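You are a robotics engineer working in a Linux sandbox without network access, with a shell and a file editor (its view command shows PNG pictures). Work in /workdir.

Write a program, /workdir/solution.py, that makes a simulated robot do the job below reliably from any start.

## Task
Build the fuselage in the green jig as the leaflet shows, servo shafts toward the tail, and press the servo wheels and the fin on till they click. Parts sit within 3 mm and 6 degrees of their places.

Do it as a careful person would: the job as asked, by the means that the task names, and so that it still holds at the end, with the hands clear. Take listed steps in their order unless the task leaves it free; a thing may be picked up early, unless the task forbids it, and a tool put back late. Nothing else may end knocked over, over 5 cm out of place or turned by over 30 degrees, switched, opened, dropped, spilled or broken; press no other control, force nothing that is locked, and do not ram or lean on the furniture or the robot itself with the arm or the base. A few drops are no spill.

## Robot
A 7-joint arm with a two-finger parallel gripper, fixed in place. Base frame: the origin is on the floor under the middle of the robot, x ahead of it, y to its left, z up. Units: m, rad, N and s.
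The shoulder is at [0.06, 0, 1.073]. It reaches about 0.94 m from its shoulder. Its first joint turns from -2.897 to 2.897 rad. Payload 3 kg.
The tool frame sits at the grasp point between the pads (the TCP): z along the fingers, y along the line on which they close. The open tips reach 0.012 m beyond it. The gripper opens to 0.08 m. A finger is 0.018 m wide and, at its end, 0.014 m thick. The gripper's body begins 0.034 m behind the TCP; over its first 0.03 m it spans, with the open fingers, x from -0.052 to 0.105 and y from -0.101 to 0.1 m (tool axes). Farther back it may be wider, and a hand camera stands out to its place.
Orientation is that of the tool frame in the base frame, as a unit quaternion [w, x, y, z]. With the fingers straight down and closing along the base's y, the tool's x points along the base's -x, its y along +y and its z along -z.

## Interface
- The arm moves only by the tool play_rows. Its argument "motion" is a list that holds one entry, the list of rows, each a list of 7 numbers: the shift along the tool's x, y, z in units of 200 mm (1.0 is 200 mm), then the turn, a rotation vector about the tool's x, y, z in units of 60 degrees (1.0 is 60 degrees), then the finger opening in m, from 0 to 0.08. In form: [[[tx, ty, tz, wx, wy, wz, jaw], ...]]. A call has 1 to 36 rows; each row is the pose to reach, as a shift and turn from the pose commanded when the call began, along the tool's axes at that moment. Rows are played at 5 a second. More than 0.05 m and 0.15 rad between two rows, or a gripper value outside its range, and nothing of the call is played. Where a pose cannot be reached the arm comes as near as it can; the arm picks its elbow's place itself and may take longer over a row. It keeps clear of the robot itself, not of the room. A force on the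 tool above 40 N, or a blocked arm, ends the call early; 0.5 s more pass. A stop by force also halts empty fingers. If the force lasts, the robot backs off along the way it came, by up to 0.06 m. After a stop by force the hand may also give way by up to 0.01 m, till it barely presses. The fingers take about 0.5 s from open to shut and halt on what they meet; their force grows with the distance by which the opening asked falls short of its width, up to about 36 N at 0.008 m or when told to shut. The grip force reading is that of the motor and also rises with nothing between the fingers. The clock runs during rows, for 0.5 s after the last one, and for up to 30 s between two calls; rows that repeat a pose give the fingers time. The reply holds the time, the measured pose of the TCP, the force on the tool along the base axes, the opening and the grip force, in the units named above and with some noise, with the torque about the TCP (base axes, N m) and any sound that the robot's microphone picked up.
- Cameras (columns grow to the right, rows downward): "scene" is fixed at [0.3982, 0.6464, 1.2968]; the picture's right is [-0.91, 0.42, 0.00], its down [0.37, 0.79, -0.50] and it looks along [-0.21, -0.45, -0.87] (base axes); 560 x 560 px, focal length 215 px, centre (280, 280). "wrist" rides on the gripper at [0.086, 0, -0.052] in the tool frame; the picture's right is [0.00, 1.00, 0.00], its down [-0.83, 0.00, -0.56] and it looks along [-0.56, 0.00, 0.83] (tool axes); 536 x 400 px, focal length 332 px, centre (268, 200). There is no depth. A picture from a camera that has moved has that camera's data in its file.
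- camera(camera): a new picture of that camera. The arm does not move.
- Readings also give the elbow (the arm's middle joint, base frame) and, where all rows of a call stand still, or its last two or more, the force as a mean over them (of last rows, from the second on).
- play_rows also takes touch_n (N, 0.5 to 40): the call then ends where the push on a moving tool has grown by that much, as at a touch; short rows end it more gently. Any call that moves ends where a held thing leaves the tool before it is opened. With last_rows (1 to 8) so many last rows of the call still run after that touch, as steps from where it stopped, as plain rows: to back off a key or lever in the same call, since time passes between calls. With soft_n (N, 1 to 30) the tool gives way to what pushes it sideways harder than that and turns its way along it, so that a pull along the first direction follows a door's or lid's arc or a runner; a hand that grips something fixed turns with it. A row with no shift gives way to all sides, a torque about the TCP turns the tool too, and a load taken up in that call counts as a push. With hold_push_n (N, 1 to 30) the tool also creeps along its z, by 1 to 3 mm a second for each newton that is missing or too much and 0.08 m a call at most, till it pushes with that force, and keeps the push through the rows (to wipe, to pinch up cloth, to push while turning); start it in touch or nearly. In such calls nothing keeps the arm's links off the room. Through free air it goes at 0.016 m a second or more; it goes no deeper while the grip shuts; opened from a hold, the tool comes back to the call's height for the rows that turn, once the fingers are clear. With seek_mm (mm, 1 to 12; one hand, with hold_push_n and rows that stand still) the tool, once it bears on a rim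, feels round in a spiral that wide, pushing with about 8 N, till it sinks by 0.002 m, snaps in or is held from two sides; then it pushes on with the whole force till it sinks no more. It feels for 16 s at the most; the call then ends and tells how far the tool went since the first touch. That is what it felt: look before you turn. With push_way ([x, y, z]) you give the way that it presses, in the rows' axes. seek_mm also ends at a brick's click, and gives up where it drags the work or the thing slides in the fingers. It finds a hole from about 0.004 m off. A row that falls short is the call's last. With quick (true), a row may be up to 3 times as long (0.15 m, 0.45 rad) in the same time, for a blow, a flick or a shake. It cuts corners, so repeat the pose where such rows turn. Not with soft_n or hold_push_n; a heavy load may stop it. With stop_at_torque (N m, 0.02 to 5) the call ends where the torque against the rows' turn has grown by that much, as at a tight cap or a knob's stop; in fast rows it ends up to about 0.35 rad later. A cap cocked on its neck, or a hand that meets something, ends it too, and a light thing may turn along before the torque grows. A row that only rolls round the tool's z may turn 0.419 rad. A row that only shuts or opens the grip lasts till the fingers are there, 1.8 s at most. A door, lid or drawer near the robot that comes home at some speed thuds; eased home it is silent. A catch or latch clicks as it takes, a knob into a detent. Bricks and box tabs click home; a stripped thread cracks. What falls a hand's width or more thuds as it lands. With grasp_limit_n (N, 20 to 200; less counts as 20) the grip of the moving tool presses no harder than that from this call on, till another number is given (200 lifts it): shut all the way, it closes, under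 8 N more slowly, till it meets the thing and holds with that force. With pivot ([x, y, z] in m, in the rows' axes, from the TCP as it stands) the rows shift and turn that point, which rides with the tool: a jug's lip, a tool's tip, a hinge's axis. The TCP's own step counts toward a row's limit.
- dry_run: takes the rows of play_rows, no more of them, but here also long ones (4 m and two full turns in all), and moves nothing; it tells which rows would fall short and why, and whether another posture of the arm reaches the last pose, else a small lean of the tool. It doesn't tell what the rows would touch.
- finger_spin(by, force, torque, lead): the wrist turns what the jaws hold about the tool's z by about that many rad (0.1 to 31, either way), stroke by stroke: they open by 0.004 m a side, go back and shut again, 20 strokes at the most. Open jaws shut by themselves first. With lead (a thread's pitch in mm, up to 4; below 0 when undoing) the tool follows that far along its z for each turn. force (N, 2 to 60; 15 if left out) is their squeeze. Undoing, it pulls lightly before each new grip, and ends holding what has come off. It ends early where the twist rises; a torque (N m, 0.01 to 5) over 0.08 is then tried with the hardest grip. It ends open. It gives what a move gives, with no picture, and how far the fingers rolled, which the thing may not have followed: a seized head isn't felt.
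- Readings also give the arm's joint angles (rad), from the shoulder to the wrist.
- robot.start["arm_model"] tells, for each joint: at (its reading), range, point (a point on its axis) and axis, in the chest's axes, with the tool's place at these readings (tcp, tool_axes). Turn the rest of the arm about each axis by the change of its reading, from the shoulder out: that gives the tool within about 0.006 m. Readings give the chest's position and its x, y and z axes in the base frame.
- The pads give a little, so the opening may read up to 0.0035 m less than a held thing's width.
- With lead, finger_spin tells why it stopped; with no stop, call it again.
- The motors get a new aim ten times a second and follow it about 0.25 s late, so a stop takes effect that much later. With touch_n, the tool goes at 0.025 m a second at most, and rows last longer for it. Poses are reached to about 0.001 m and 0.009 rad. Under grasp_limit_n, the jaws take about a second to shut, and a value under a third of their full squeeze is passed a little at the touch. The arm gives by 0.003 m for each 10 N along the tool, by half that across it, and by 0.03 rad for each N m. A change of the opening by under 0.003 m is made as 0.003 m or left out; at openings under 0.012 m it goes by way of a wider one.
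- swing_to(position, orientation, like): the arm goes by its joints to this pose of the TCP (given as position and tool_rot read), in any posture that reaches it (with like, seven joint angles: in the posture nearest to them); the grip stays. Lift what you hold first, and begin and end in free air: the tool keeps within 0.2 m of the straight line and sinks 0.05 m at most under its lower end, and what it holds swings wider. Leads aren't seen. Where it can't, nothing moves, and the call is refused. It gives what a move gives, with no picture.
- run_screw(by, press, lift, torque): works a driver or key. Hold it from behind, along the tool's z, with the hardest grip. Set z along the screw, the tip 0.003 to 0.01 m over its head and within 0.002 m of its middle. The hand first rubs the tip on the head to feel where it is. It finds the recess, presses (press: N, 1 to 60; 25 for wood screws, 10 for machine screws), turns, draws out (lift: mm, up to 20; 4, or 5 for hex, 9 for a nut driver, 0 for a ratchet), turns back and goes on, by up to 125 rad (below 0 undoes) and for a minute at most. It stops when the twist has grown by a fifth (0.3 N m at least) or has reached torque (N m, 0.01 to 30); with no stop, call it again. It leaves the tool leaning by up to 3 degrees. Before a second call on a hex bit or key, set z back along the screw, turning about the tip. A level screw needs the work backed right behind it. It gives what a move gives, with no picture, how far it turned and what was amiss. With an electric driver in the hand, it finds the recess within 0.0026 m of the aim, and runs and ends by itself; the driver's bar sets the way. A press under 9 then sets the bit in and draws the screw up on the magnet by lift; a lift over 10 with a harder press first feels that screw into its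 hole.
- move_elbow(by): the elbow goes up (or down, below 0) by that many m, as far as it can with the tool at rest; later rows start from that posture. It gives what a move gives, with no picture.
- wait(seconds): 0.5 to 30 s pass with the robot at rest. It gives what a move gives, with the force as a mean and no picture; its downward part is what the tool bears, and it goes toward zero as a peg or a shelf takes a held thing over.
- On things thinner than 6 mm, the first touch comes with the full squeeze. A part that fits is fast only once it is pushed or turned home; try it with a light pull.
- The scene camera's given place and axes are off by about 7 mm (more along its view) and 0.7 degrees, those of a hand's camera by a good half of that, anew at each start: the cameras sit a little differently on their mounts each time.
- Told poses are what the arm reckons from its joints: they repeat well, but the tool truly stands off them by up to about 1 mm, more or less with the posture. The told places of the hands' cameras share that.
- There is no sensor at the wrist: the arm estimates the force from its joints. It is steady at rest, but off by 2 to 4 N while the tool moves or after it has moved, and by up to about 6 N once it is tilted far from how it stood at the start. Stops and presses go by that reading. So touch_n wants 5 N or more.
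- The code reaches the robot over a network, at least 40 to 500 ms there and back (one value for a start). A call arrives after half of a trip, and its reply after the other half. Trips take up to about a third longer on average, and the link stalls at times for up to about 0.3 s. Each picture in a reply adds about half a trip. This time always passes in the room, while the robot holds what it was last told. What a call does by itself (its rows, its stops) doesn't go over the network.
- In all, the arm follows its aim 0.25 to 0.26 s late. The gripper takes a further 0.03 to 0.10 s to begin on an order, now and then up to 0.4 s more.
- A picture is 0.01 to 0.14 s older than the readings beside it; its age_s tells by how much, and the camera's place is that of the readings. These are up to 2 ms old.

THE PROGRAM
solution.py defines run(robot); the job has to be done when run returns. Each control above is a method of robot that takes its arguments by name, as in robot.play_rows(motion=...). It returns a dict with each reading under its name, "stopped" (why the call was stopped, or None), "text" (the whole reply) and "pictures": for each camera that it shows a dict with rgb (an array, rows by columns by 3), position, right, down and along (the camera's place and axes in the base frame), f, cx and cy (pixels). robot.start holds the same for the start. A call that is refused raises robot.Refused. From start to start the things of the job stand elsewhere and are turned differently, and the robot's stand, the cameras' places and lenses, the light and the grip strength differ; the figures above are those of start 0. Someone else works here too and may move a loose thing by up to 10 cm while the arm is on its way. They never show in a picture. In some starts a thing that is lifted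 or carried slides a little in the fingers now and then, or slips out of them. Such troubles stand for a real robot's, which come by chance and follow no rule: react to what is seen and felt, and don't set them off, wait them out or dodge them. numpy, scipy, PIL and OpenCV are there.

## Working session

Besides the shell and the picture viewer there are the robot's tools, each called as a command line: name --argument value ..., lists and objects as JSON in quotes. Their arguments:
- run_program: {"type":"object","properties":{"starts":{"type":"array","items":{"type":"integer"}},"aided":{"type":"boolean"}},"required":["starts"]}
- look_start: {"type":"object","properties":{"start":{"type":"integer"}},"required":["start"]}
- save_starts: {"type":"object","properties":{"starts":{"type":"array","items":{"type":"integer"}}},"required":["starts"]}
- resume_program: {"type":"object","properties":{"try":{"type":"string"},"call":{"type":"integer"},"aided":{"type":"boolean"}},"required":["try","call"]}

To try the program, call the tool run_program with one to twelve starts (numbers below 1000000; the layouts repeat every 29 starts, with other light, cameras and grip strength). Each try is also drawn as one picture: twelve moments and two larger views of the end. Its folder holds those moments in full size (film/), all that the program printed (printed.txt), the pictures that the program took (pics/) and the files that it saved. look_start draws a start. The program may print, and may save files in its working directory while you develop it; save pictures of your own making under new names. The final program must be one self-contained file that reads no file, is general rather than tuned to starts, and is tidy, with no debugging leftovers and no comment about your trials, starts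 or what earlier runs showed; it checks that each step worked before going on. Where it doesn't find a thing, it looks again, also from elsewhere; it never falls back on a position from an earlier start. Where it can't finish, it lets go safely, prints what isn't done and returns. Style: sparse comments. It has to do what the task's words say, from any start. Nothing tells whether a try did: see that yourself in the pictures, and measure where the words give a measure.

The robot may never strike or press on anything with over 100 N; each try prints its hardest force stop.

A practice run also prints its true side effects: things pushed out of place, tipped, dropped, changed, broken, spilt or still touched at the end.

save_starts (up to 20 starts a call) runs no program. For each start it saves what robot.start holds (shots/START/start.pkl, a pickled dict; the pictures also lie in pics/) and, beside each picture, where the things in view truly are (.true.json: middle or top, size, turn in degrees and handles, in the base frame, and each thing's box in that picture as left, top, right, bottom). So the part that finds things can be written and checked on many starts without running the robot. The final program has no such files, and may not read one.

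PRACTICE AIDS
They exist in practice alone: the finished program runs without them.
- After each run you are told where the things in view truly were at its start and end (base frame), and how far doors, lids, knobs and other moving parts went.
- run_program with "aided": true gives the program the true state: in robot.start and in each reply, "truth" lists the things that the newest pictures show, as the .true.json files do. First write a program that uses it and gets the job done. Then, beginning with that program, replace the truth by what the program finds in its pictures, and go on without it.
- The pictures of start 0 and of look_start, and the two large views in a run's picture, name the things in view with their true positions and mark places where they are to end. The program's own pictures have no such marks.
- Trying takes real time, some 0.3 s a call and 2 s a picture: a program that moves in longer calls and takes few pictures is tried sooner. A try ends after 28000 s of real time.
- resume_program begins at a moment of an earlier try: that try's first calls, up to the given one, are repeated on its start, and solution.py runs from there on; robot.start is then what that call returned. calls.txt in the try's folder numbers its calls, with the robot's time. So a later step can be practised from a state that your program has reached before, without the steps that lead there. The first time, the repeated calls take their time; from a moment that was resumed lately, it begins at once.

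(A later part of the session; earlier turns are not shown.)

```bash
cd /workdir && cat src/h_plan.py
```

```text
# ---------------------------------------------------------------- planning a move

Hold = collections.namedtuple('Hold', 'grip twin cost opening rough way', defaults=[None])
Plan = collections.namedtuple('Plan', 'hold target opening cost rest')
REGRIP = 2.0
BACK_OUT = 10
# play of each finger, room around it, price
PLAYS = ((7, 4, 0), (11, 2, 0.2), (7, 1, 0.4), (4.5, 1, 0.6), (3, 1, 1.2), (21, 2, 0.5))


def upward(tool):
    """The direction nearest to straight up that runs along the pads."""
    return unit(EZ - tool[2, 1] * tool[:3, 1])


def grounded(part, attitude):
    """The part in this attitude, on the table at the origin."""
    return shift(*-apply(attitude, part.shape.middle)[:2], -part.cloud(attitude)[:, 2].min()) @ attitude


def slants(part, face):
    """The attitudes from which the part, once let go, falls onto a face; each with its price."""
    def height(T):
        return apply(grounded(part, T), part.shape.centre)[2]

    ways = [face]
    for axis in (EX, EY, -EX, -EY):
        brink = 3 + 3 * np.argmax(np.r_[np.diff([height(turn(axis, angle) @ face) for angle in range(3, 85, 3)]), 0] <= 0)
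        ways += [turn(axis, angle) @ face for angle in (8, 15, 25, 35, 50, 60, 68) if angle < brink - 2]
    return [(T, apart(face, T)[1] / 15 + max(height(T) - height(face), 0) / 6) for T in ways]


def tightness(room, part, poses, tools, widths, leaving=False):
    """For each of a part's poses and each tool on it: how tight it is there (inf: no room), and the opening.

    The poses differ in place and heading only. Fingers that leave back out of a window before they rise.
    """
    own, first, placed = Room([part.cloud(poses[0])]), poses[0] @ tools, poses[:, None] @ tools
    lean = np.arccos(np.clip(-first[:, 2, 2], -1, 1)) / DEG
    fine = (lean < 62) & (np.abs(first[:, 2, 1]) < 0.7)
    fine[fine] = own.gap(first[fine], PALM.corners, 4) > 2
    fine[fine] = own.gap(first[fine], PALM.cloud, 4) > 2
    fine = np.tile(fine, (len(poses), 1))
    for points in (PALM.corners, PALM.cloud):
        fine[fine] = room.gap(placed[fine], points, 4) > 2
    costs, openings = np.full(fine.shape, np.inf), np.zeros(fine.shape)
    below = np.zeros(fine.shape)
    for width in set(widths[fine.any(0)]):
        rest = fine & (widths == width)
        below[rest] = room.gap(placed[rest], finger_points(width), 0)
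        rest &= below > 0.1
        for play, margin, price in PLAYS[:-1] if leaving else PLAYS:
            opening = np.clip(width + 2 * play, 12, 80)
            free = rest.any(0)
            free[free] = own.gap(first[free] @ shift(z=-BACK_OUT * (leaving and part.name == 'side')), finger_points(opening - 3), 0) > 0
            fits = rest & free
            fits[fits] = room.gap(placed[fits], finger_points(opening), margin) > 0.1
            fits[fits] = room.gap(placed[fits], finger_points(width + play), 0) > 0.1
            costs[fits], openings[fits] = price, opening
            rest &= ~fits
    return costs + (lean / 35) ** 2 + 0.4 * (below < 2), openings


def on_bare_table(part, T, grips, leaving=False):
    tools, widths = np.array([g.tool for g in grips]), np.array([g.width for g in grips])
    return tightness(Room([np.zeros((1, 3))]), part, T[None], tools, widths, leaving)[0][0]


@functools.cache
def taking(part):
    """Per face and grip: the cost of taking the part off that face."""
    return [np.min([on_bare_table(part, grounded(part, face @ twin), part.grips) for twin in part.twins], 0)
            + [g.cost for g in part.grips] for face in part.faces]


@functools.cache
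def laying(part, grips):
    """The ways to lay the part down: the pose let go, the face that it ends on, the price, and the cost per grip."""
    ways = [(shift(z=height) @ grounded(part, T), k, price + height / 3) for k, face in enumerate(part.faces)
            for T, price in slants(part, face) for height in ((0, 4, 9) if part.size < 25 and price < 1 else (0,))]
    return [(T, k, price, price + on_bare_table(part, T, grips, True)) for T, k, price in ways]


def bites(part, tools):
    """Centres tools on what lies between their fingers. Returns them, the widths, and how unsure each bite is."""
    picks = slice(0, None, 1 + len(part.shape.points) // 900)
    local = inv(part.pose) @ tools
    x, y, z = np.einsum('nji,npj->inp', local[:, :3, :3], part.shape.points[picks] - local[:, None, :3, 3])
    depth, column = np.minimum(9 - np.abs(x), TIP - z) * (z > -9), (np.abs(x) < 9) & (z < TIP) & (z > -35)
    ends, spans, doubt = [], [], 0
    for side in (-1, 1):
        ends.append(np.where(column, side * y, -99).max(1))
        touch = (depth > 0) & (side * y > ends[-1][:, None] - 0.8)
        square = np.maximum(*(side * local[:, :3, 1] @ n[picks].T for n in (part.shape.n1, part.shape.n2)))
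        doubt += (np.arccos((square * touch).max(1).clip(0, 1)) / (25 * DEG)) ** 2 + 1 / ((depth * touch).max(1) + 0.01)
        spans.append([np.where(touch, way, -99).max(1) for way in (x, z, -x, -z)])
    widths = np.ceil(sum(ends))
    askew = np.maximum(-(spans[0] + np.roll(spans[1], 2, 0)).min(0) - 1.5, 0) / np.maximum(widths, 1)
    return sideways(tools, (ends[1] - ends[0]) / 2), widths, doubt + (askew / 0.35) ** 2


def sideways(tools, distances):
    moved = tools.copy()
    moved[:, :3, 3] += tools[:, :3, 1] * distances[:, None]
    return moved


class Planner:
    """Finds grips for one part among all else that is on the bench."""

    def __init__(self, bench, part, *ignored, built=0):
        self.bench, self.part = bench, part
        self.room = bench.room(part, *ignored, built=built)
        self.later = bench.room(part, *ignored, built=bench.parts.index(part))
        self.built = [(p.shape, p.pose if p.placed else p.goal) for k, p in enumerate(bench.parts) if p.placed or k < built]

    def roof(self):
        return Room([np.zeros((1, 3)), *(apply(T, shape.cloud) for shape, T in self.built)])

    def covered(self):
        """Whether the part lies under the fuselage."""
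        core = self.part.core()
        astray = self.part.error()[0] > 25 and not self.part.threaded()
        return astray and (self.roof.height(core, 0) > core[:, 2] + 3).mean() > 0.03

    def wedged(self):
        return FIXTURES.contains(self.part.core()).mean() > (0.04 if self.bench.setbacks else 0.12)

    def ways_out(self):
        """If the part cannot be lifted where it lies: the shortest level shifts that free it."""
        if not (self.covered() or self.wedged()):
            return []
        core, ways = self.part.core(), []

        def sunk(points):
            return np.any([shape.contains(apply(inv(T), points)) for shape, T in [(FIXTURES, np.eye(4)), *self.built]], 0).mean()

        for length, yaw in itertools.product(range(2, 90, 2), range(0, 360, 30)):
            way = length * turn(EZ, yaw)[:3, 0]
            if (yaw not in dict(ways) and (self.roof.height(core + way, 3) < core[:, 2]).all() and not sunk(core + way)
                    and all(sunk(core + share * way) < sunk(core) + 0.02 for share in (0.25, 0.5, 0.75))):
                ways.append((yaw, way))
        return [way for _, way in ways]

    def freeing(self, holds):
        """Those of the holds that get the part out to where it can be lifted, each with its way there."""
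        if not self.ways_out:
            return holds
        found = []
        for hold in holds:
            tool = self.part.pose @ hold.twin @ hold.grip.tool
            hand = np.vstack([finger_points(hold.grip.width), PALM.cloud])
            ways = (way for way in self.ways_out
                    if self.room.gap([shift(*share * way) @ tool for share in (0.3, 0.6, 1)], hand, 0).min() > 0)
            found += [hold._replace(way=way, cost=hold.cost + np.linalg.norm(way) / 15) for way in itertools.islice(ways, 1)]
        return found

    def rate(self, poses, grips, twin=np.eye(4), room=None, leaving=False):
        """For the part at each pose and each grip on it: how awkward it is (inf: impossible), and the opening."""
        bench, room, poses = self.bench, room or self.room, np.asarray(poses)
        tools = twin @ np.array([g.tool for g in grips])
        costs, openings = tightness(room, self.part, poses, tools, np.array([g.width for g in grips]), leaving)
        fine = np.isfinite(costs)
        if fine.any():
            hands = (poses[:, None] @ tools)[fine]
            marks = place_all(poses, self.part.marks(np.eye(4)))[np.nonzero(fine)[0]]
            costs[fine] += (bench.effort(hands) + room.hidden(marks, (hands @ bench.mount)[:, :3, 3] + 25 * EZ)
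                            + np.where(off_walls(place_all(hands, PALM_HULL), 14), 0, np.inf))
        return costs, openings

    def holds(self, grips, axis=EZ, skew=0, twins=None):
        """The ways to take the part from where it lies.

        With a skew the pads meet it at that angle and turn it roughly square as they shut.
        """
        part = self.part
        spin, found = turn(axis @ part.pose[:3, :3], skew), []
        for twin in (twins or part.twins) if grips else ():
            pads = place_all(twin @ np.array([g.tool for g in grips]), 5 * EZ[None])[:, 0]
            turned = np.tile(spin @ twin, (len(grips), 1, 1))
            turned[:, :3, 3] += pads - pads @ spin[:3, :3].T
            (costs,), (openings,) = self.rate([part.pose], grips, turned)
            if skew and axis[2]:
                costs[self.room.gap(part.pose @ turned, part.shape.cloud[::7], 0) < -1.5] = np.inf
            found += [Hold(grip, T, cost + grip.cost + (skew / 22) ** 2 + bool(skew), opening, bool(skew))
                      for grip, T, cost, opening in zip(grips, turned, costs, openings) if np.isfinite(cost)]
        return self.freeing(found)

    def chance_grips(self, count=500):
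        """Grips found by dropping the fingers at random on two sides of the part, as far as there is room."""
        part, tips = self.part, FINGER_SKIN[FINGER_SKIN[:, 2] > -9]
        angles = RANDOM.uniform(-1, 1, (count, 3)) * (180, 50, 30) * (RANDOM.random((count, 3)) < (1, 0.7, 0.3))
        tools = np.tile(np.eye(4), (count, 1, 1))
        tools[:, :3, :3] = DOWN[:3, :3] @ Rotation.from_euler('ZYX', angles, degrees=True).as_matrix()
        on_pad = RANDOM.uniform((-9, 0, -2), (9, 0, TIP), (count, 3))
        tools[:, :3, 3] = RANDOM.choice(part.cloud(), count) - np.einsum('nij,nj->ni', tools[:, :3, :3], on_pad)
        tools, widths, _ = bites(part, tools)
        gaps = [self.room.gap(sideways(tools @ flip, widths / 2 + play), tips, 1)
                for flip in (np.eye(4), HALF_TURN) for play in (0, 3)]
        tools[:, 2, 3] += np.maximum(0.7 - np.min(gaps, 0), 0)
        tools, widths, doubts = bites(part, tools)
        doubts += np.linalg.norm(tools[:, :3, 3] - apply(part.pose, part.shape.middle), axis=1) / 80
        return [Grip(inv(part.pose) @ tool, width, doubt) for tool, width, doubt in zip(tools, widths, doubts)
                if 2 < width < 75 and doubt < 10]

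    def pinches(self, rounds=6):
        """Holds beyond the part's own grips. They only serve to get it to a better place."""
        holds = []
        for _ in range(rounds):
            grips = sorted((grip for _ in range(18) for grip in self.chance_grips()), key=lambda grip: grip.cost)
            holds += self.holds(grips[:700], twins=self.part.twins[:1])
            if sum(hold.cost < 5 for hold in holds) > 5:
                break
        return [hold._replace(rough=True) for hold in sorted(holds, key=lambda hold: hold.cost)[:60]]

    def all_holds(self):
        part = self.part
        holds = self.holds(part.grips)
        if min((hold.cost for hold in holds), default=np.inf) < 3:
            return holds
        if part.size < 90 and part.axis is None:
            holds += [hold for skew in (-40, -28, -15, 15, 28, 40) for hold in self.holds(part.grips, EZ, skew)]
        for k in (0, 1) if part.name in BOXY else ():
            slope = math.asin(np.clip(part.pose[2, k], -1, 1)) / DEG
            if 3 < abs(slope) < 25:
                across = [grip for grip in part.grips if abs(grip.tool[k, 1]) > 0.9]
                holds += self.holds(across, unit(np.cross(EZ, part.pose[:3, k])), slope)
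        return holds

    def best(self, holds, targets, onward=0.0):
        """The cheapest plan with one of these holds and one of these targets."""
        if not len(holds) or not len(targets):
            return None
        costs, openings = self.rate(targets, [hold.grip for hold in holds], leaving=True)
        costs = costs + [hold.cost for hold in holds] + np.reshape(onward, (-1, 1))
        i, j = np.unravel_index(costs.argmin(), costs.shape)
        return Plan(holds[j], targets[i], openings[i, j], costs[i, j], targets[i]) if np.isfinite(costs[i, j]) else None

    def final_costs(self, room=None):
        """Per grip: the cost of putting the part in its place with it."""
        barred = [0 if self.part.way(g) is not None else np.inf for g in self.part.grips]
        return self.rate([self.part.goal], self.part.grips, room=room, leaving=True)[0][0] + barred

    def direct(self):
        grips = [g for g, cost in zip(self.part.grips, self.final_costs()) if np.isfinite(cost)]
        return self.best(self.holds(grips), [self.part.goal])

    def home_is_free(self):
        part = self.part
        loose = Room([other.cloud() for other in self.bench.known(part)])
        if part.home is None or part is not self.bench.held and max(apart(part.pose, part.home)) < 5:
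            return False
        return loose.gap([part.home], part.shape.cloud, 3)[0] > 0

    def outlook(self):
        """Works back from the goal over a bare table: the cost of the rest of the way, per face and per grip."""
        part, prices = self.part, np.array([g.cost for g in self.part.grips])
        final = self.final_costs(self.later)
        if self.home_is_free():
            racked = self.rate([part.home], part.grips)[0][0]
            final = np.minimum(final, racked + REGRIP + (racked + prices + final).min())
        ahead = final
        for _ in range(3):
            worth = [REGRIP + (costs + ahead).min() for costs in taking(part)]
            ahead = np.min([final, *(costs + worth[k] for _, k, _, costs in laying(part, part.grips))], 0)
        return worth, ahead

    def onward(self, poses, ahead, most=16):
        """Per pose at rest: the cost of taking the part from there to its goal when its turn comes."""
        part, costs = self.part, []
        grips = [g for g, cost in zip(part.grips, ahead) if np.isfinite(cost)]
        rest = np.array([g.cost for g in grips]) + ahead[np.isfinite(ahead)]
        for twin in part.twins[:4] if grips else ():
            picks = varied(grips, on_bare_table(part, poses[0] @ twin, grips) + rest, most if len(poses) > 1 else 200)
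            if picks:
                costs.append((self.rate(poses, [grips[k] for k in picks], twin, self.later)[0] + rest[picks]).min(1))
        return REGRIP + np.min(costs or [np.full(len(poses), np.inf)], 0)

    def spots(self, lying, tools, count=60):
        """Places on bare table for the part as it lies at the origin, where one of the tools fits; the best first."""
        footprint = self.part.cloud(lying)[::len(self.part.shape.cloud) // 100] * (1, 1, 0)
        places = np.array([shift(x, y) for x in range(-170, 680, 15) for y in range(-230, 330, 15)])
        places = (places[:, None] @ np.array([turn(EZ, yaw) for yaw in range(0, 360, 30)])).reshape(-1, 4, 4)
        for points in (footprint[::12], footprint):
            spread = place_all(places, points)[..., :2]
            on_table = ((spread > TABLE.low[:2] + 30) & (spread < TABLE.high[:2] - 30)).all((1, 2))
            places = places[on_table & (self.room.gap(places, points, 8) >= 0)]
        hands = (places[:, None] @ lying @ tools).reshape(-1, 4, 4)
        fits = (self.room.gap(hands, PALM.corners, 4) > 2) & off_walls(place_all(hands, PALM_HULL), 14)
        places = places[fits.reshape(len(places), len(tools)).any(1)]
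        reach = np.linalg.norm(self.bench.told(places)[:, :2, 3] - self.bench.arm.kinematics.point[0, :2], axis=1)
        cost = ((reach - 550) / 200) ** 2 + sum(self.room.gap(places, footprint, margin) < 0 for margin in (16, 30))
        due = next(p for p in self.bench.parts if not p.placed)
        if due is not self.part and due.pose is not None:
            cost += 3 * (np.linalg.norm(places[:, :2, 3] - due.pose[:2, 3], axis=1) < 130 + self.part.size / 2)
        picks = np.argsort(cost + RANDOM.random(len(places)))[:count]
        return places[picks], cost[picks] / 3

    def parking(self, holds):
        """The best plan that lays the part in its rack or on free ground, so that it can be taken on from there."""
        if not holds:
            return None
        part, plans = self.part, []
        worth, ahead = self.outlook()
        if self.home_is_free():
            plans.append(self.best(holds, [part.home], self.onward(part.home[None], ahead)))
        grips = part.grips if holds[0].grip in part.grips else tuple(hold.grip for hold in holds)
        index, so_far = [grips.index(hold.grip) for hold in holds], np.array([hold.cost for hold in holds])
        layings = [(T, grounded(part, part.faces[k]), price, so_far + costs[index] + worth[k])
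                   for T, k, price, costs in laying(part, grips)]
        for T, rest, price, costs in sorted(layings, key=lambda way: way[-1].min())[:5]:
            mine = [holds[k] for k in varied([hold.grip for hold in holds], costs, 16)]
            if mine and costs.min() < min((plan.cost for plan in filter(None, plans)), default=np.inf) - 1:
                places, crowding = self.spots(T, np.array([hold.grip.tool for hold in mine[:6]]))
                plan = len(places) and self.best(mine, places @ T, self.onward(places @ rest, ahead) + crowding + price)
                if plan:
                    plans.append(plan._replace(rest=plan.target @ inv(T) @ rest))
        return min(filter(None, plans), key=lambda plan: plan.cost, default=None)

    def staging(self):
        return self.parking(self.all_holds())


def varied(grips, costs, most):
    """The indices of the cheapest grips that are not much alike."""
    picks = []
    for k in np.argsort(costs)[:np.isfinite(costs).sum()]:
        tool = grips[k].tool
        if all(np.abs(tool - grips[j].tool)[:3, 3].max() > 8 or np.abs(tool - grips[j].tool)[:3, :3].max() > 0.12 for j in picks):
            picks.append(k)
        if len(picks) == most:
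            break
    return picks
```

```bash
cd /workdir && cat src/i_build.py
```

```text
# ---------------------------------------------------------------- building

SQUARING = ((252, 68), (39, 63))
BODY = (*FORMERS, 'side', 'servo plate', 'servo', 'servo wheel')
NEEDS_SQUARE = ('boom', 'servo plate', 'dowel', 'hatch')


def in_hand(part, tool, grasped, clues, others):
    """Where a held part is, and whether it has slid since it was grasped. A dowel pivots easily between the pads."""
    shape, pivots = part.shape, part.axis == 1

    def sighting(T, sink=0.25, pitch=0.4):
        prior = tool_prior(inv(tool) @ T, (0.3, 0.6, sink), (0.5, 3 if pivots else pitch, 0.5))
        return Sighting(shape, T, clues, others, prior, (4, 2.5, 2.5) if pivots else (6, 4, 2.5))

    def slides(pitches):
        poses = np.array([shift(*-drop * upward(tool)) @ tool @ turn(EY, pitch) @ grasped
                          for drop in np.arange(-6, 30) for pitch in pitches])
        return poses[np.argsort(-Scorer(shape, clues, 0.7, 1500)(poses))[:4]]

    firm = sighting(tool @ grasped)
    slid = max((sighting(T, 1) for T in slides([0])), key=lambda s: s.quality)
    log('  firm', firm.edges, firm.colours, 'slid', slid.edges, slid.colours, apart(firm.pose, slid.pose)[0])  # dev
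    if slid.edges > firm.edges + 0.1 and slid.colours > firm.colours - 0.1:
        firm = slid
    if firm.edges < 0.35:
        slid = max((sighting(T, 1, 2) for T in slides(range(-45, 46, 3))), key=lambda s: s.quality)
        log('  pivot', slid.edges, slid.colours, apart(firm.pose, slid.pose))  # dev
        if slid.edges > firm.edges + 0.2 and slid.colours > max(firm.colours - 0.1, 0):
            firm = slid
    return firm.pose, max(apart(tool @ grasped, firm.pose)) > 2


class Fitting:
    """The last few centimetres of the held part's way home."""

    def __init__(self, bench, way):
        self.bench, self.arm, self.part, self.way = bench, bench.arm, bench.held, way
        self.level, self.pitch = self.part.axis == 1, 0
        tree, self.bases = cKDTree(self.part.cloud(self.part.goal)), {}
        for base in bench.parts:
            if base.placed and base.name in self.part.rests_on:
                points = base.shape.cloud[tree.query(base.cloud(base.goal))[0] < 3]
                if len(points):
                    self.bases[base] = points.mean(0)

    def offsets(self):
        """How far the parts that hold this one are off their goals, where they hold it."""
        offsets = [apply(b.pose, p) - apply(b.goal, p) for b, p in self.bases.items()] or [np.zeros(3)]
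        return np.array(offsets) * (1, 1, not self.level)

    def short_of(self, distance):
        # A dowel that comes in low jams in its hole, so it is aimed a little high.
        place = shift(*self.offsets().mean(0) + 0.5 * EZ * self.level - distance * self.way)
        return place @ self.part.goal @ inv(self.bench.hold) @ turn(EY, self.pitch)

    def missing(self):
        return self.way @ (self.short_of(0) - self.bench.tool)[:3, 3]

    def line_up(self):
        bench, travel = self.bench, self.part.travel
        for looks in range(5):
            if bench.sight(self.bases):
                bench.glide(shift(z=15) @ self.short_of(travel + 9))
            elif not bench.glide(self.short_of(travel + (2 if looks else 9))):
                bench.rise(15)
            elif looks:
                log('lined up', difference(self.short_of(travel + 2), bench.tool))  # dev
                return
        raise Trouble(f'the {self.part.name} cannot be lined up')

    def push(self, distance, force=9, pace=1.2):
        path = [self.short_of(d) for d in (self.missing() - 0.8, distance)]
        if self.arm.follow([self.bench.told(T) for T in path], pace, touch_n=force) and self.missing() > distance + 0.8:
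            self.bench.glide(shift(*self.way * (distance - self.missing())) @ self.bench.tool, 20)
        self.bench.mind_grip()
        log('pushed', self.missing(), self.arm.force, difference(self.short_of(0), self.bench.tool))  # dev

    def bear_down(self, force, **options):
        way = list(map(float, self.way @ self.bench.tool[:3, :3]))
        aim = self.arm.aim if options else self.bench.told(self.short_of(self.missing()))
        self.arm.play([aim] * 5, hold_push_n=force, push_way=way, **options)
        self.bench.mind_grip()
        log('bore', force, options, self.missing(), self.arm.force, difference(self.short_of(0), self.bench.tool))  # dev

    def lower(self):
        short = 2.3 if self.part.clicks else 1.5
        self.push(-2.7)
        if self.missing() > short:
            self.bench.sight()
        if self.missing() > short:
            self.bear_down(10 if self.part.clicks else 12, seek_mm=3)
            self.bear_down(3)
        travel = self.part.travel
        return self.missing() <= (min(travel - 1, 6) if self.part.clicks else np.clip(travel - 5, short, 5))

    def press(self):
        """Pushes harder and harder till the part clicks, then eases off."""
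        snaps, forces = self.arm.snaps, []
        down = self.lower()
        for force in (15, 20, 25, 30, 30) if down else ():
            if self.arm.snaps == snaps:
                self.bear_down(force)
                forces.append(force)
        for force in [*forces[-3::-2], 4]:
            self.bear_down(force)
        self.part.clicked = self.arm.snaps > snaps
        return down or self.part.clicked

    def enter(self, before, after):
        """Goes a little way into a hole and looks whether that has pushed the sides along."""
        for change in (0, -0.9, 1.7, -2.5):
            self.pitch += change
            self.push(before, pace=3)
            self.bench.sight(self.bases)
            earlier = self.offsets()
            self.push(after)
            stuck = self.missing() > after + 2
            self.bench.sight(self.bases, 2.5)
            log('entered', stuck, self.offsets() - earlier)  # dev
            if not stuck and ((self.offsets() - earlier) @ self.way).max() < 3:
                return True
            self.withdraw(before + 4)
            self.bench.sight(self.bases, 2.5)
        self.pitch = 0
        return False

    def thread(self):
        if not (self.enter(85, 68) and self.enter(23, 10)):
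            return False
        self.push(self.offsets().mean(0) @ self.way)
        return self.missing() < 3

    def withdraw(self, distance):
        ease = 0.6 * EZ * self.level
        path = [shift(*ease - self.way * back) @ self.bench.tool for back in (1, distance - self.missing())]
        self.arm.follow([self.bench.told(T) for T in path], 2, touch_n=20)
        self.bench.mind_grip()


class Handler(Bench):
    """Takes hold of parts, and puts them in or down."""

    def feel_down(self, goal, beyond, way=-EZ):
        """The slow end of a move that may end on something. Tells whether it did."""
        return not self.glide(shift(*beyond * way) @ goal, 7 if beyond else 10, 2)

    def grasp(self, part, hold, views):
        self.arm.set_jaw(hold.opening)
        grasp, width = part.pose @ hold.twin @ hold.grip.tool, hold.grip.width
        self.failures.append(grasp)
        self.travel(shift(*30 * upward(grasp)) @ grasp)
        view, others = self.look(), self.bodies(part)
        now = Sighting(part.shape, part.pose, self.clues([view], part), others, stiffness(0.7, 1))
        log('pre-grasp', now.edges, now.colours, difference(part.pose, now.pose))  # dev
        if now.quality < 0.35 and not np.allclose(part.doubted, grasp[:3, 3], atol=6):
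            note('moved', self, [view], part)  # dev
            part.doubted = self.failures.pop()[:3, 3]
            raise Trouble(f'the {part.name} has moved')
        part.pose = Fit(part.shape, part.pose, [*views, view], others, part.prior + stiffness(2, 2), (4, 2.5)).pose
        note('pre-grasp', self, [view], part)  # dev
        grasp = part.pose @ hold.twin @ hold.grip.tool
        up = upward(grasp)
        room = self.room(part)
        low = max(room.gap([grasp], finger_points(jaw), 0)[0] for jaw in (width, hold.opening)) < 2
        if not self.glide(shift(*18 * up) @ grasp):
            raise Trouble(f'the hand met something by the {part.name}')
        touched = self.feel_down(grasp, 5 * low, -up)
        high = up @ (self.tool - grasp)[:3, 3]
        log('down', low, touched, self.tool[2, 3], self.arm.force, difference(self.tool, grasp))  # dev
        if high > 2.5:
            raise Trouble(f'the fingers met something by the {part.name}')
        if touched or low:
            self.glide(shift(*max(0.9, -high - 1.2) * up) @ self.tool, 20)
        x, _, z, _, pitch, _ = difference(self.tool, grasp)
        self.arm.set_jaw(0)
        self.arm.rest()
        log('gripped', self.arm.width, width, self.arm.force, difference(self.tool, grasp))  # dev
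        fouled = hold.rough and room.gap([self.tool], finger_points(self.arm.width - 1), 0)[0] < -2
        least, most = (0.7, width + 6) if hold.rough else (max(width - 4, 0.7), width + 1.5)
        if fouled or not least < self.arm.width < most:
            self.arm.set_jaw(hold.opening)
            raise Trouble(f'the grip on the {part.name} failed')
        self.failures.pop()
        self.held, self.least_width = part, 0.5 if hold.rough else max(self.arm.width - 3, 0.5)
        self.hold = self.grasped = pose((x, 0, z), rotation(pitch * EY)) @ inv(hold.grip.tool)
        self.taken = Plan(hold, self.tool @ self.hold, hold.opening, 0, part.pose)

    def sight(self, bases=(), play=0.5):
        """Measures the held part in the hand, and those that it is to rest on. Tells whether it slid."""
        part, view = self.held, self.look()
        tool = self.tool
        part.pose, slid = in_hand(part, tool, self.grasped, self.clues([view]), self.bodies())
        log('in hand', slid, adjoint(self.hold) @ difference(tool @ self.grasped, part.pose))  # dev
        self.hold = inv(tool) @ part.pose
        if slid:
            self.grasped = self.hold
        for base in bases:
            others = self.bodies(base) + [(part.shape, part.pose)]
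            fit = Fit(base.shape, base.pose, [view], others, stiffness((0.5, play, 0.2), (0.6 * play, 0.3, 0.3)), (8 * play, 2.5))
            base.pose = fit.pose
            log('base', base.name, fit.score, difference(base.goal, base.pose))  # dev
        note('sight', self, [view], part)  # dev
        return slid

    def seat(self, plan):
        part = self.held
        fitting = Fitting(self, part.way(plan.hold.grip))
        insert = fitting.press if part.clicks else fitting.thread if part.axis == 1 else fitting.lower
        self.failures.append(fitting.short_of(0))
        self.travel(shift(z=13) @ fitting.short_of(part.travel + 9))
        for _ in range(3):
            fitting.line_up()
            if insert():
                self.failures.pop()
                self.centre()
                return self.release(plan.opening)
            fitting.withdraw(part.travel + 12)
        raise Trouble(f'the {part.name} does not go in')

    def centre(self):
        """Takes up the play that the held part, and all that it sits in, has in the jig."""
        for _ in range(2):
            middle = self.held.shape.middle
            off = (apply(self.held.goal, middle) - apply(self.tool @ self.hold, middle)) * (1, 1, 0)
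            log('centre', off)  # dev
            if np.linalg.norm(off) < 1 or not self.glide(shift(*off) @ self.tool, 8, 1):
                return

    def release(self, opening):
        self.held.pose, self.held = self.tool @ self.hold, None
        self.arm.set_jaw(opening)
        if self.tool[2, 2] > -0.9:
            self.glide(self.tool @ shift(z=-BACK_OUT))
        self.rise(30)

    def set_down(self, plan):
        part = self.held
        self.failures.append(plan.target @ inv(self.hold))
        self.travel(shift(z=25) @ plan.target @ inv(self.hold))
        self.failures.pop()
        self.sight()
        self.glide(shift(z=15) @ plan.target @ inv(self.hold))
        self.feel_down(plan.target @ inv(self.hold), 5)
        log('set down', difference(plan.target, self.tool @ self.hold))  # dev
        self.release(plan.opening)
        part.pose = plan.rest

    def let_go(self):
        """Frees the hand after a step that went wrong. What it holds is parked, or put back where it was."""
        for attempt in range(3):
            try:
                if self.held:
                    self.set_down(attempt < 2 and Planner(self, self.held).parking([self.taken.hold]) or self.taken)
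                if attempt:
                    self.glide(shift(*20 * turn(EZ, 180 * attempt)[:3, 1] - 2 * EZ) @ self.tool, 7, 3)
                return self.rise(30 * (self.tool[2, 3] < 110))
            except Exception as trouble:
                log('TROUBLE again', trouble)  # dev
                print('Setback:', trouble)
        if self.held:
            self.arm.follow([self.told(shift(z=-self.tool[2, 3]) @ self.tool)], 3, touch_n=7)
            self.held.pose, self.held = self.tool @ self.hold, None
            self.arm.set_jaw(self.arm.width + 14)
            self.arm.follow([self.told(shift(z=40) @ self.tool)], touch_n=20)

    def upright_tool(self, position, yaws):
        """The easiest pose with the fingers down at a place."""
        tools = np.array([shift(*position) @ turn(EZ, yaw) @ DOWN for yaw in yaws])
        return tools[(self.effort(tools) + 9 * (self.room().gap(tools, PALM.cloud, 4) < 2)).argmin()]

    def thumb(self, part):
        """Presses a part that has not clicked yet with the shut fingertips."""
        cloud = part.cloud()
        top = cloud[cloud[:, 2] > cloud[:, 2].max() - 1].mean(0)
        tool = self.upright_tool(top + TIP * EZ, range(0, 360, 45))
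        self.arm.set_jaw(0)
        self.travel(shift(z=8) @ tool)
        self.feel_down(tool, 4)
        snaps = self.arm.snaps
        for force in (15, 20, 25, 30, 30):
            if self.arm.snaps == snaps:
                self.arm.play([self.told(shift(z=self.tool[2, 3] - tool[2, 3]) @ tool)] * 5, hold_push_n=force)
        self.arm.follow([self.told(shift(z=40) @ self.tool)], 8)
        part.clicked = self.arm.snaps > snaps

    def square(self):
        """Shuts the jaws to the fuselage's width at both ends, which stands its sides up and centres it."""
        for x, z in SQUARING:
            tool = self.upright_tool((x, 0, z), (0, 180))
            self.arm.set_jaw(80)
            self.travel(shift(z=35) @ tool)
            self.look()
            for y in (0, 2.5, -2.5):
                self.glide(shift(0, y, 20) @ tool)
                if self.glide(shift(y=y) @ tool, 7, 2):
                    for left, jaw in enumerate((76, 72.5, 69, 65.5), -3):
                        self.arm.set_jaw(jaw)
                        if y:
                            self.glide(shift(y=-y * left / 3) @ tool, 10, 1)
                    log('squared', x, y, self.arm.width, self.arm.force)  # dev
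                    break
            self.arm.set_jaw(80)
            self.rise(35)
        for part in self.parts:
            if part.placed and part.name in BODY:
                x, _, z = apply(part.pose, part.shape.middle) - apply(part.goal, part.shape.middle)
                part.pose = shift(x, 0, z) @ part.goal

    def even_dowels(self):
        """Pushes the dowels to the middle from either side, each with the edge of one finger."""
        self.square()
        self.arm.set_jaw(42)
        for sign in (-1, 1):
            tool = self.upright_tool((135, sign * 59.4, 76), (90, -90))
            self.travel(shift(0, sign * 22, 30) @ tool)
            self.look()
            if self.glide(shift(y=sign * 22) @ tool, 7):
                self.glide(tool, 7, 2)
                log('evened', difference(tool, self.tool), self.arm.force)  # dev
            self.glide(shift(y=sign * 6) @ self.tool, 20)
            self.rise(35)
        for part in self.parts:
            if part.axis == 1 and part.seated():
                part.pose = part.goal


class Builder(Handler):
    """Takes the parts one by one and puts them in their places."""

    def remeasure(self, part, views):
        """Finds a part near its place, trying the ways in which it has play. Tells whether it is seen."""
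        clues, others = best_views(self.clues(views, part), part.shape, part.pose), self.bodies(part)
        guesses, prior = [part.pose] + [shift(y=y) @ part.goal for y in (-2.5, 0, 2.5)], stiffness(1.5, 2)
        if part.name == 'side':
            guesses += [T @ turn(EX, -4 * np.sign(part.goal[1, 3])) for T in guesses[1:]]
        if part.axis == 1:
            guesses, prior = [shift(0, y, -0.5) @ part.goal for y in range(-15, 16, 3)], stiffness((0.5, 1.5, 0.2), 0.5)
        seen = max((Sighting(part.shape, T, clues, others, prior) for T in guesses), key=lambda s: s.quality)
        part.pose = part.tidy(seen.pose)
        log('check', part.name, seen.edges, seen.colours, difference(part.goal, part.pose))  # dev
        return seen.found

    def check(self, part):
        """Tells whether the part is seen in its place."""
        views = [self.look()]
        self.aim_camera(part.marks(part.goal), 160 + 0.35 * part.size, 0, 0 if part.axis == 1 else 40, part)
        views.append(self.look())
        found = self.remeasure(part, views)
        note('check', self, views, part)  # dev
        return found and part.within(2.2, 4.5)

    def nudge(self, part, views):
        """Shifts a part that sits a little off, without lifting it."""
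        hold = min(Planner(self, part).holds(part.grips), key=lambda h: h.cost, default=None)
        if hold is None:
            raise Trouble(f'the {part.name} cannot be gripped')
        self.grasp(part, hold, views)
        self.centre()
        self.release(hold.opening)

    def carry(self, part, plan, views):
        """Takes the part to the plan's target, which is its place or one on the way there."""
        home = np.allclose(plan.target, part.goal)
        wedged = Planner(self, part).wedged()
        log('plan' if home else 'aside', part.name, plan.target, plan.hold.grip.tool, plan.hold.grip.width, plan.hold.opening, plan.opening, plan.hold.rough, plan.hold.way, plan.hold.cost, plan.cost)  # dev
        self.grasp(part, plan.hold, views)
        if part.threaded():
            self.unthread()
        elif plan.hold.way is not None:
            self.draw_out(plan.hold.way, wedged)
        self.rise(25)
        if home:
            self.seat(plan)
            if part.axis == 1:
                self.even_dowels()
            part.placed = self.check(part) and part.clicked == part.clicks
        else:
            self.set_down(plan)

    def unthread(self):
        """Draws the held dowel out of its hole, along its own axis."""
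        outward = np.sign(self.tool[1, 3])
        axis = self.held.pose[:3, 1] * outward * np.sign(self.held.pose[1, 1])
        inner = (outward * self.held.cloud()[:, 1]).min()
        self.glide(shift(*axis * (52 - inner) / abs(axis[1])) @ self.tool, 20, 2)

    def draw_out(self, way, wedged):
        """Draws the held part sideways; a wedged one with a steady pull, for as long as it follows."""
        start, direction, gone = self.tool, unit(way), [0.0]
        if self.glide(shift(*way) @ start, 12, 2):
            return
        if not wedged:
            self.release(self.taken.opening)
            raise Trouble('there is no way out for the part')
        while gone[-1] < np.linalg.norm(way) + 2 and (len(gone) < 6 or gone[-1] > gone[-5] + 0.3):
            rows = [self.told(shift(*gone[-1] * direction) @ start)] * 36
            self.arm.play(rows, hold_push_n=30, push_way=list(map(float, direction @ start[:3, :3])))
            self.mind_grip()
            gone.append(direction @ (self.tool - start)[:3, 3])
            log('loose', gone[-1], self.arm.force, self.arm.width, difference(start, self.tool))  # dev

    def move_aside(self, part):
        views = self.inspect(part)
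        plan = Planner(self, part).staging()
        return self.carry(part, plan, views) if plan else self.make_room(part, views)

    def make_room(self, part, views):
        """Where none of a part's own grips fits: pinches it anyhow, or moves a loose thing that is in the way."""
        planner, tree = Planner(self, part), cKDTree(part.cloud()[:, :2])
        pinch = planner.parking(planner.pinches())
        distances = {other: tree.query(other.cloud()[::9, :2])[0].min() for other in self.known(part) if not other.placed}
        for other in sorted(distances, key=distances.get)[:0 if pinch and pinch.hold.cost < 5 else 4]:
            planner = Planner(self, part, other)
            if distances[other] < 110 and (planner.direct() or planner.staging() or not pinch and planner.pinches(2)):
                if Planner(self, other).staging():
                    return self.move_aside(other)
        if not pinch:
            raise Trouble(f'the {part.name} cannot be gripped')
        self.carry(part, pinch, views)

    def in_the_way(self, part):
        """The loose parts that lie on this one, or where an earlier part has to go."""
        below, blockers = Room([part.cloud()]), []
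        for other in self.known(part):
            points = other.cloud()[::3]
            under = below.height(points, 1)
            covers = (under > 0).sum() > 3 and np.median((points[:, 2] - under)[under > 0]) > 0
            sites = [p.cloud(p.goal) for p in self.parts[:self.parts.index(other)] if not p.placed]
            high = [(site, points[points[:, 2] > site[:, 2].min() - 4]) for site in sites]
            if not other.placed and (covers or any(
                    (cKDTree(site[:, :2]).query(mine[:, :2])[0] < 6).any() for site, mine in high)):
                blockers.append(other)
        return blockers

    def shut_in(self, part):
        """The loose parts that the hand gets at now, but not once this one is in its place."""
        site, later = cKDTree(part.cloud(part.goal)[:, :2]), self.parts.index(part) + 1
        near = [p for p in self.known(part) if not p.placed and site.query(p.cloud()[::9, :2])[0].min() < 90]
        planners = [Planner(self, p, built=later) for p in near]
        return [p.part for p in planners if (p.covered() or not p.all_holds()) and Planner(self, p.part).staging()]

    def advance(self, part):
        """One step toward having the part in its place."""
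        blockers = part.pose is not None and self.in_the_way(part) or self.shut_in(part)
        if blockers:
            return self.move_aside(max(blockers, key=lambda p: p.cloud()[:, 2].min()))
        views = self.inspect(part)
        if part.seated():
            if part.clicks and not part.clicked:
                self.thumb(part)
            elif part.axis == 1:
                self.even_dowels()
                part.placed = self.check(part)
            elif part.within(2.2, 5):
                part.placed = True
            else:
                self.nudge(part, views)
            return
        planner = Planner(self, part)
        plan = planner.direct()
        misfit = part.error()[0] < 25 and part.name in NEEDS_SQUARE
        if plan is None or plan.cost > 7 or misfit:
            detour = planner.staging()
            plan = detour if detour and (plan is None or misfit or detour.cost < plan.cost - 1) else plan
        if plan is None:
            return self.make_room(part, views)
        if part.name in NEEDS_SQUARE and np.allclose(plan.target, part.goal) and not misfit:
            self.square()
        self.carry(part, plan, views)

    def attempt(self, step, *arguments):
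        """Runs a step, and frees the hand if it goes wrong. Tells whether it worked."""
        try:
            step(*arguments)
            return True
        except Exception as trouble:
            log('TROUBLE', trouble, '' if isinstance(trouble, Trouble) else traceback.format_exc())  # dev
            print('Setback:', trouble)
            self.setbacks += 1
            self.let_go()
            return False

    def place(self, part):
        self.setbacks = 0
        for _ in range(16):
            if part.placed or self.setbacks > 6:
                break
            checkpoint(self, part)  # dev
            self.attempt(self.advance, part)
        return part.placed

    def review(self):
        """Looks over the whole fuselage and returns the parts that are out of place."""
        views = self.views(REVIEW)
        for part in self.parts:
            self.remeasure(part, views)
        note('review', self, views, part)  # dev
        return [part for part in self.parts if not part.within(2.2, 4.5)]

    def build(self):
        """Builds the fuselage, and returns the parts that are not in their places."""
        if not all(self.place(part) for part in self.parts):
            return [part for part in self.parts if not part.placed]
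        checkpoint(self, self.parts[-1])  # dev
        for _ in range(3):
            astray = self.review()
            log('astray', [p.name for p in astray])  # dev
            if not astray:
                return []
            if any(part.name in BODY for part in astray):
                self.attempt(self.square)
            for part in astray:
                if part.name in ('dowel', 'hatch', 'fin', 'tailplane'):
                    part.placed = False
                    self.place(part)
        return [part for part in self.review() if not part.within(3, 6)]


def run(robot):
    builder = restore(robot) or Builder(robot)  # dev
    if dev_build(builder): return  # dev
    try:
        builder.take_stock(builder.find_jig())
        missing = builder.build()
    except Exception as trouble:
        print('Stopped:', trouble)
        missing = [part for part in builder.parts if not part.placed]
        builder.let_go()
    print('Not done: ' + ', '.join(part.name for part in missing) if missing else 'The fuselage is built.')
```

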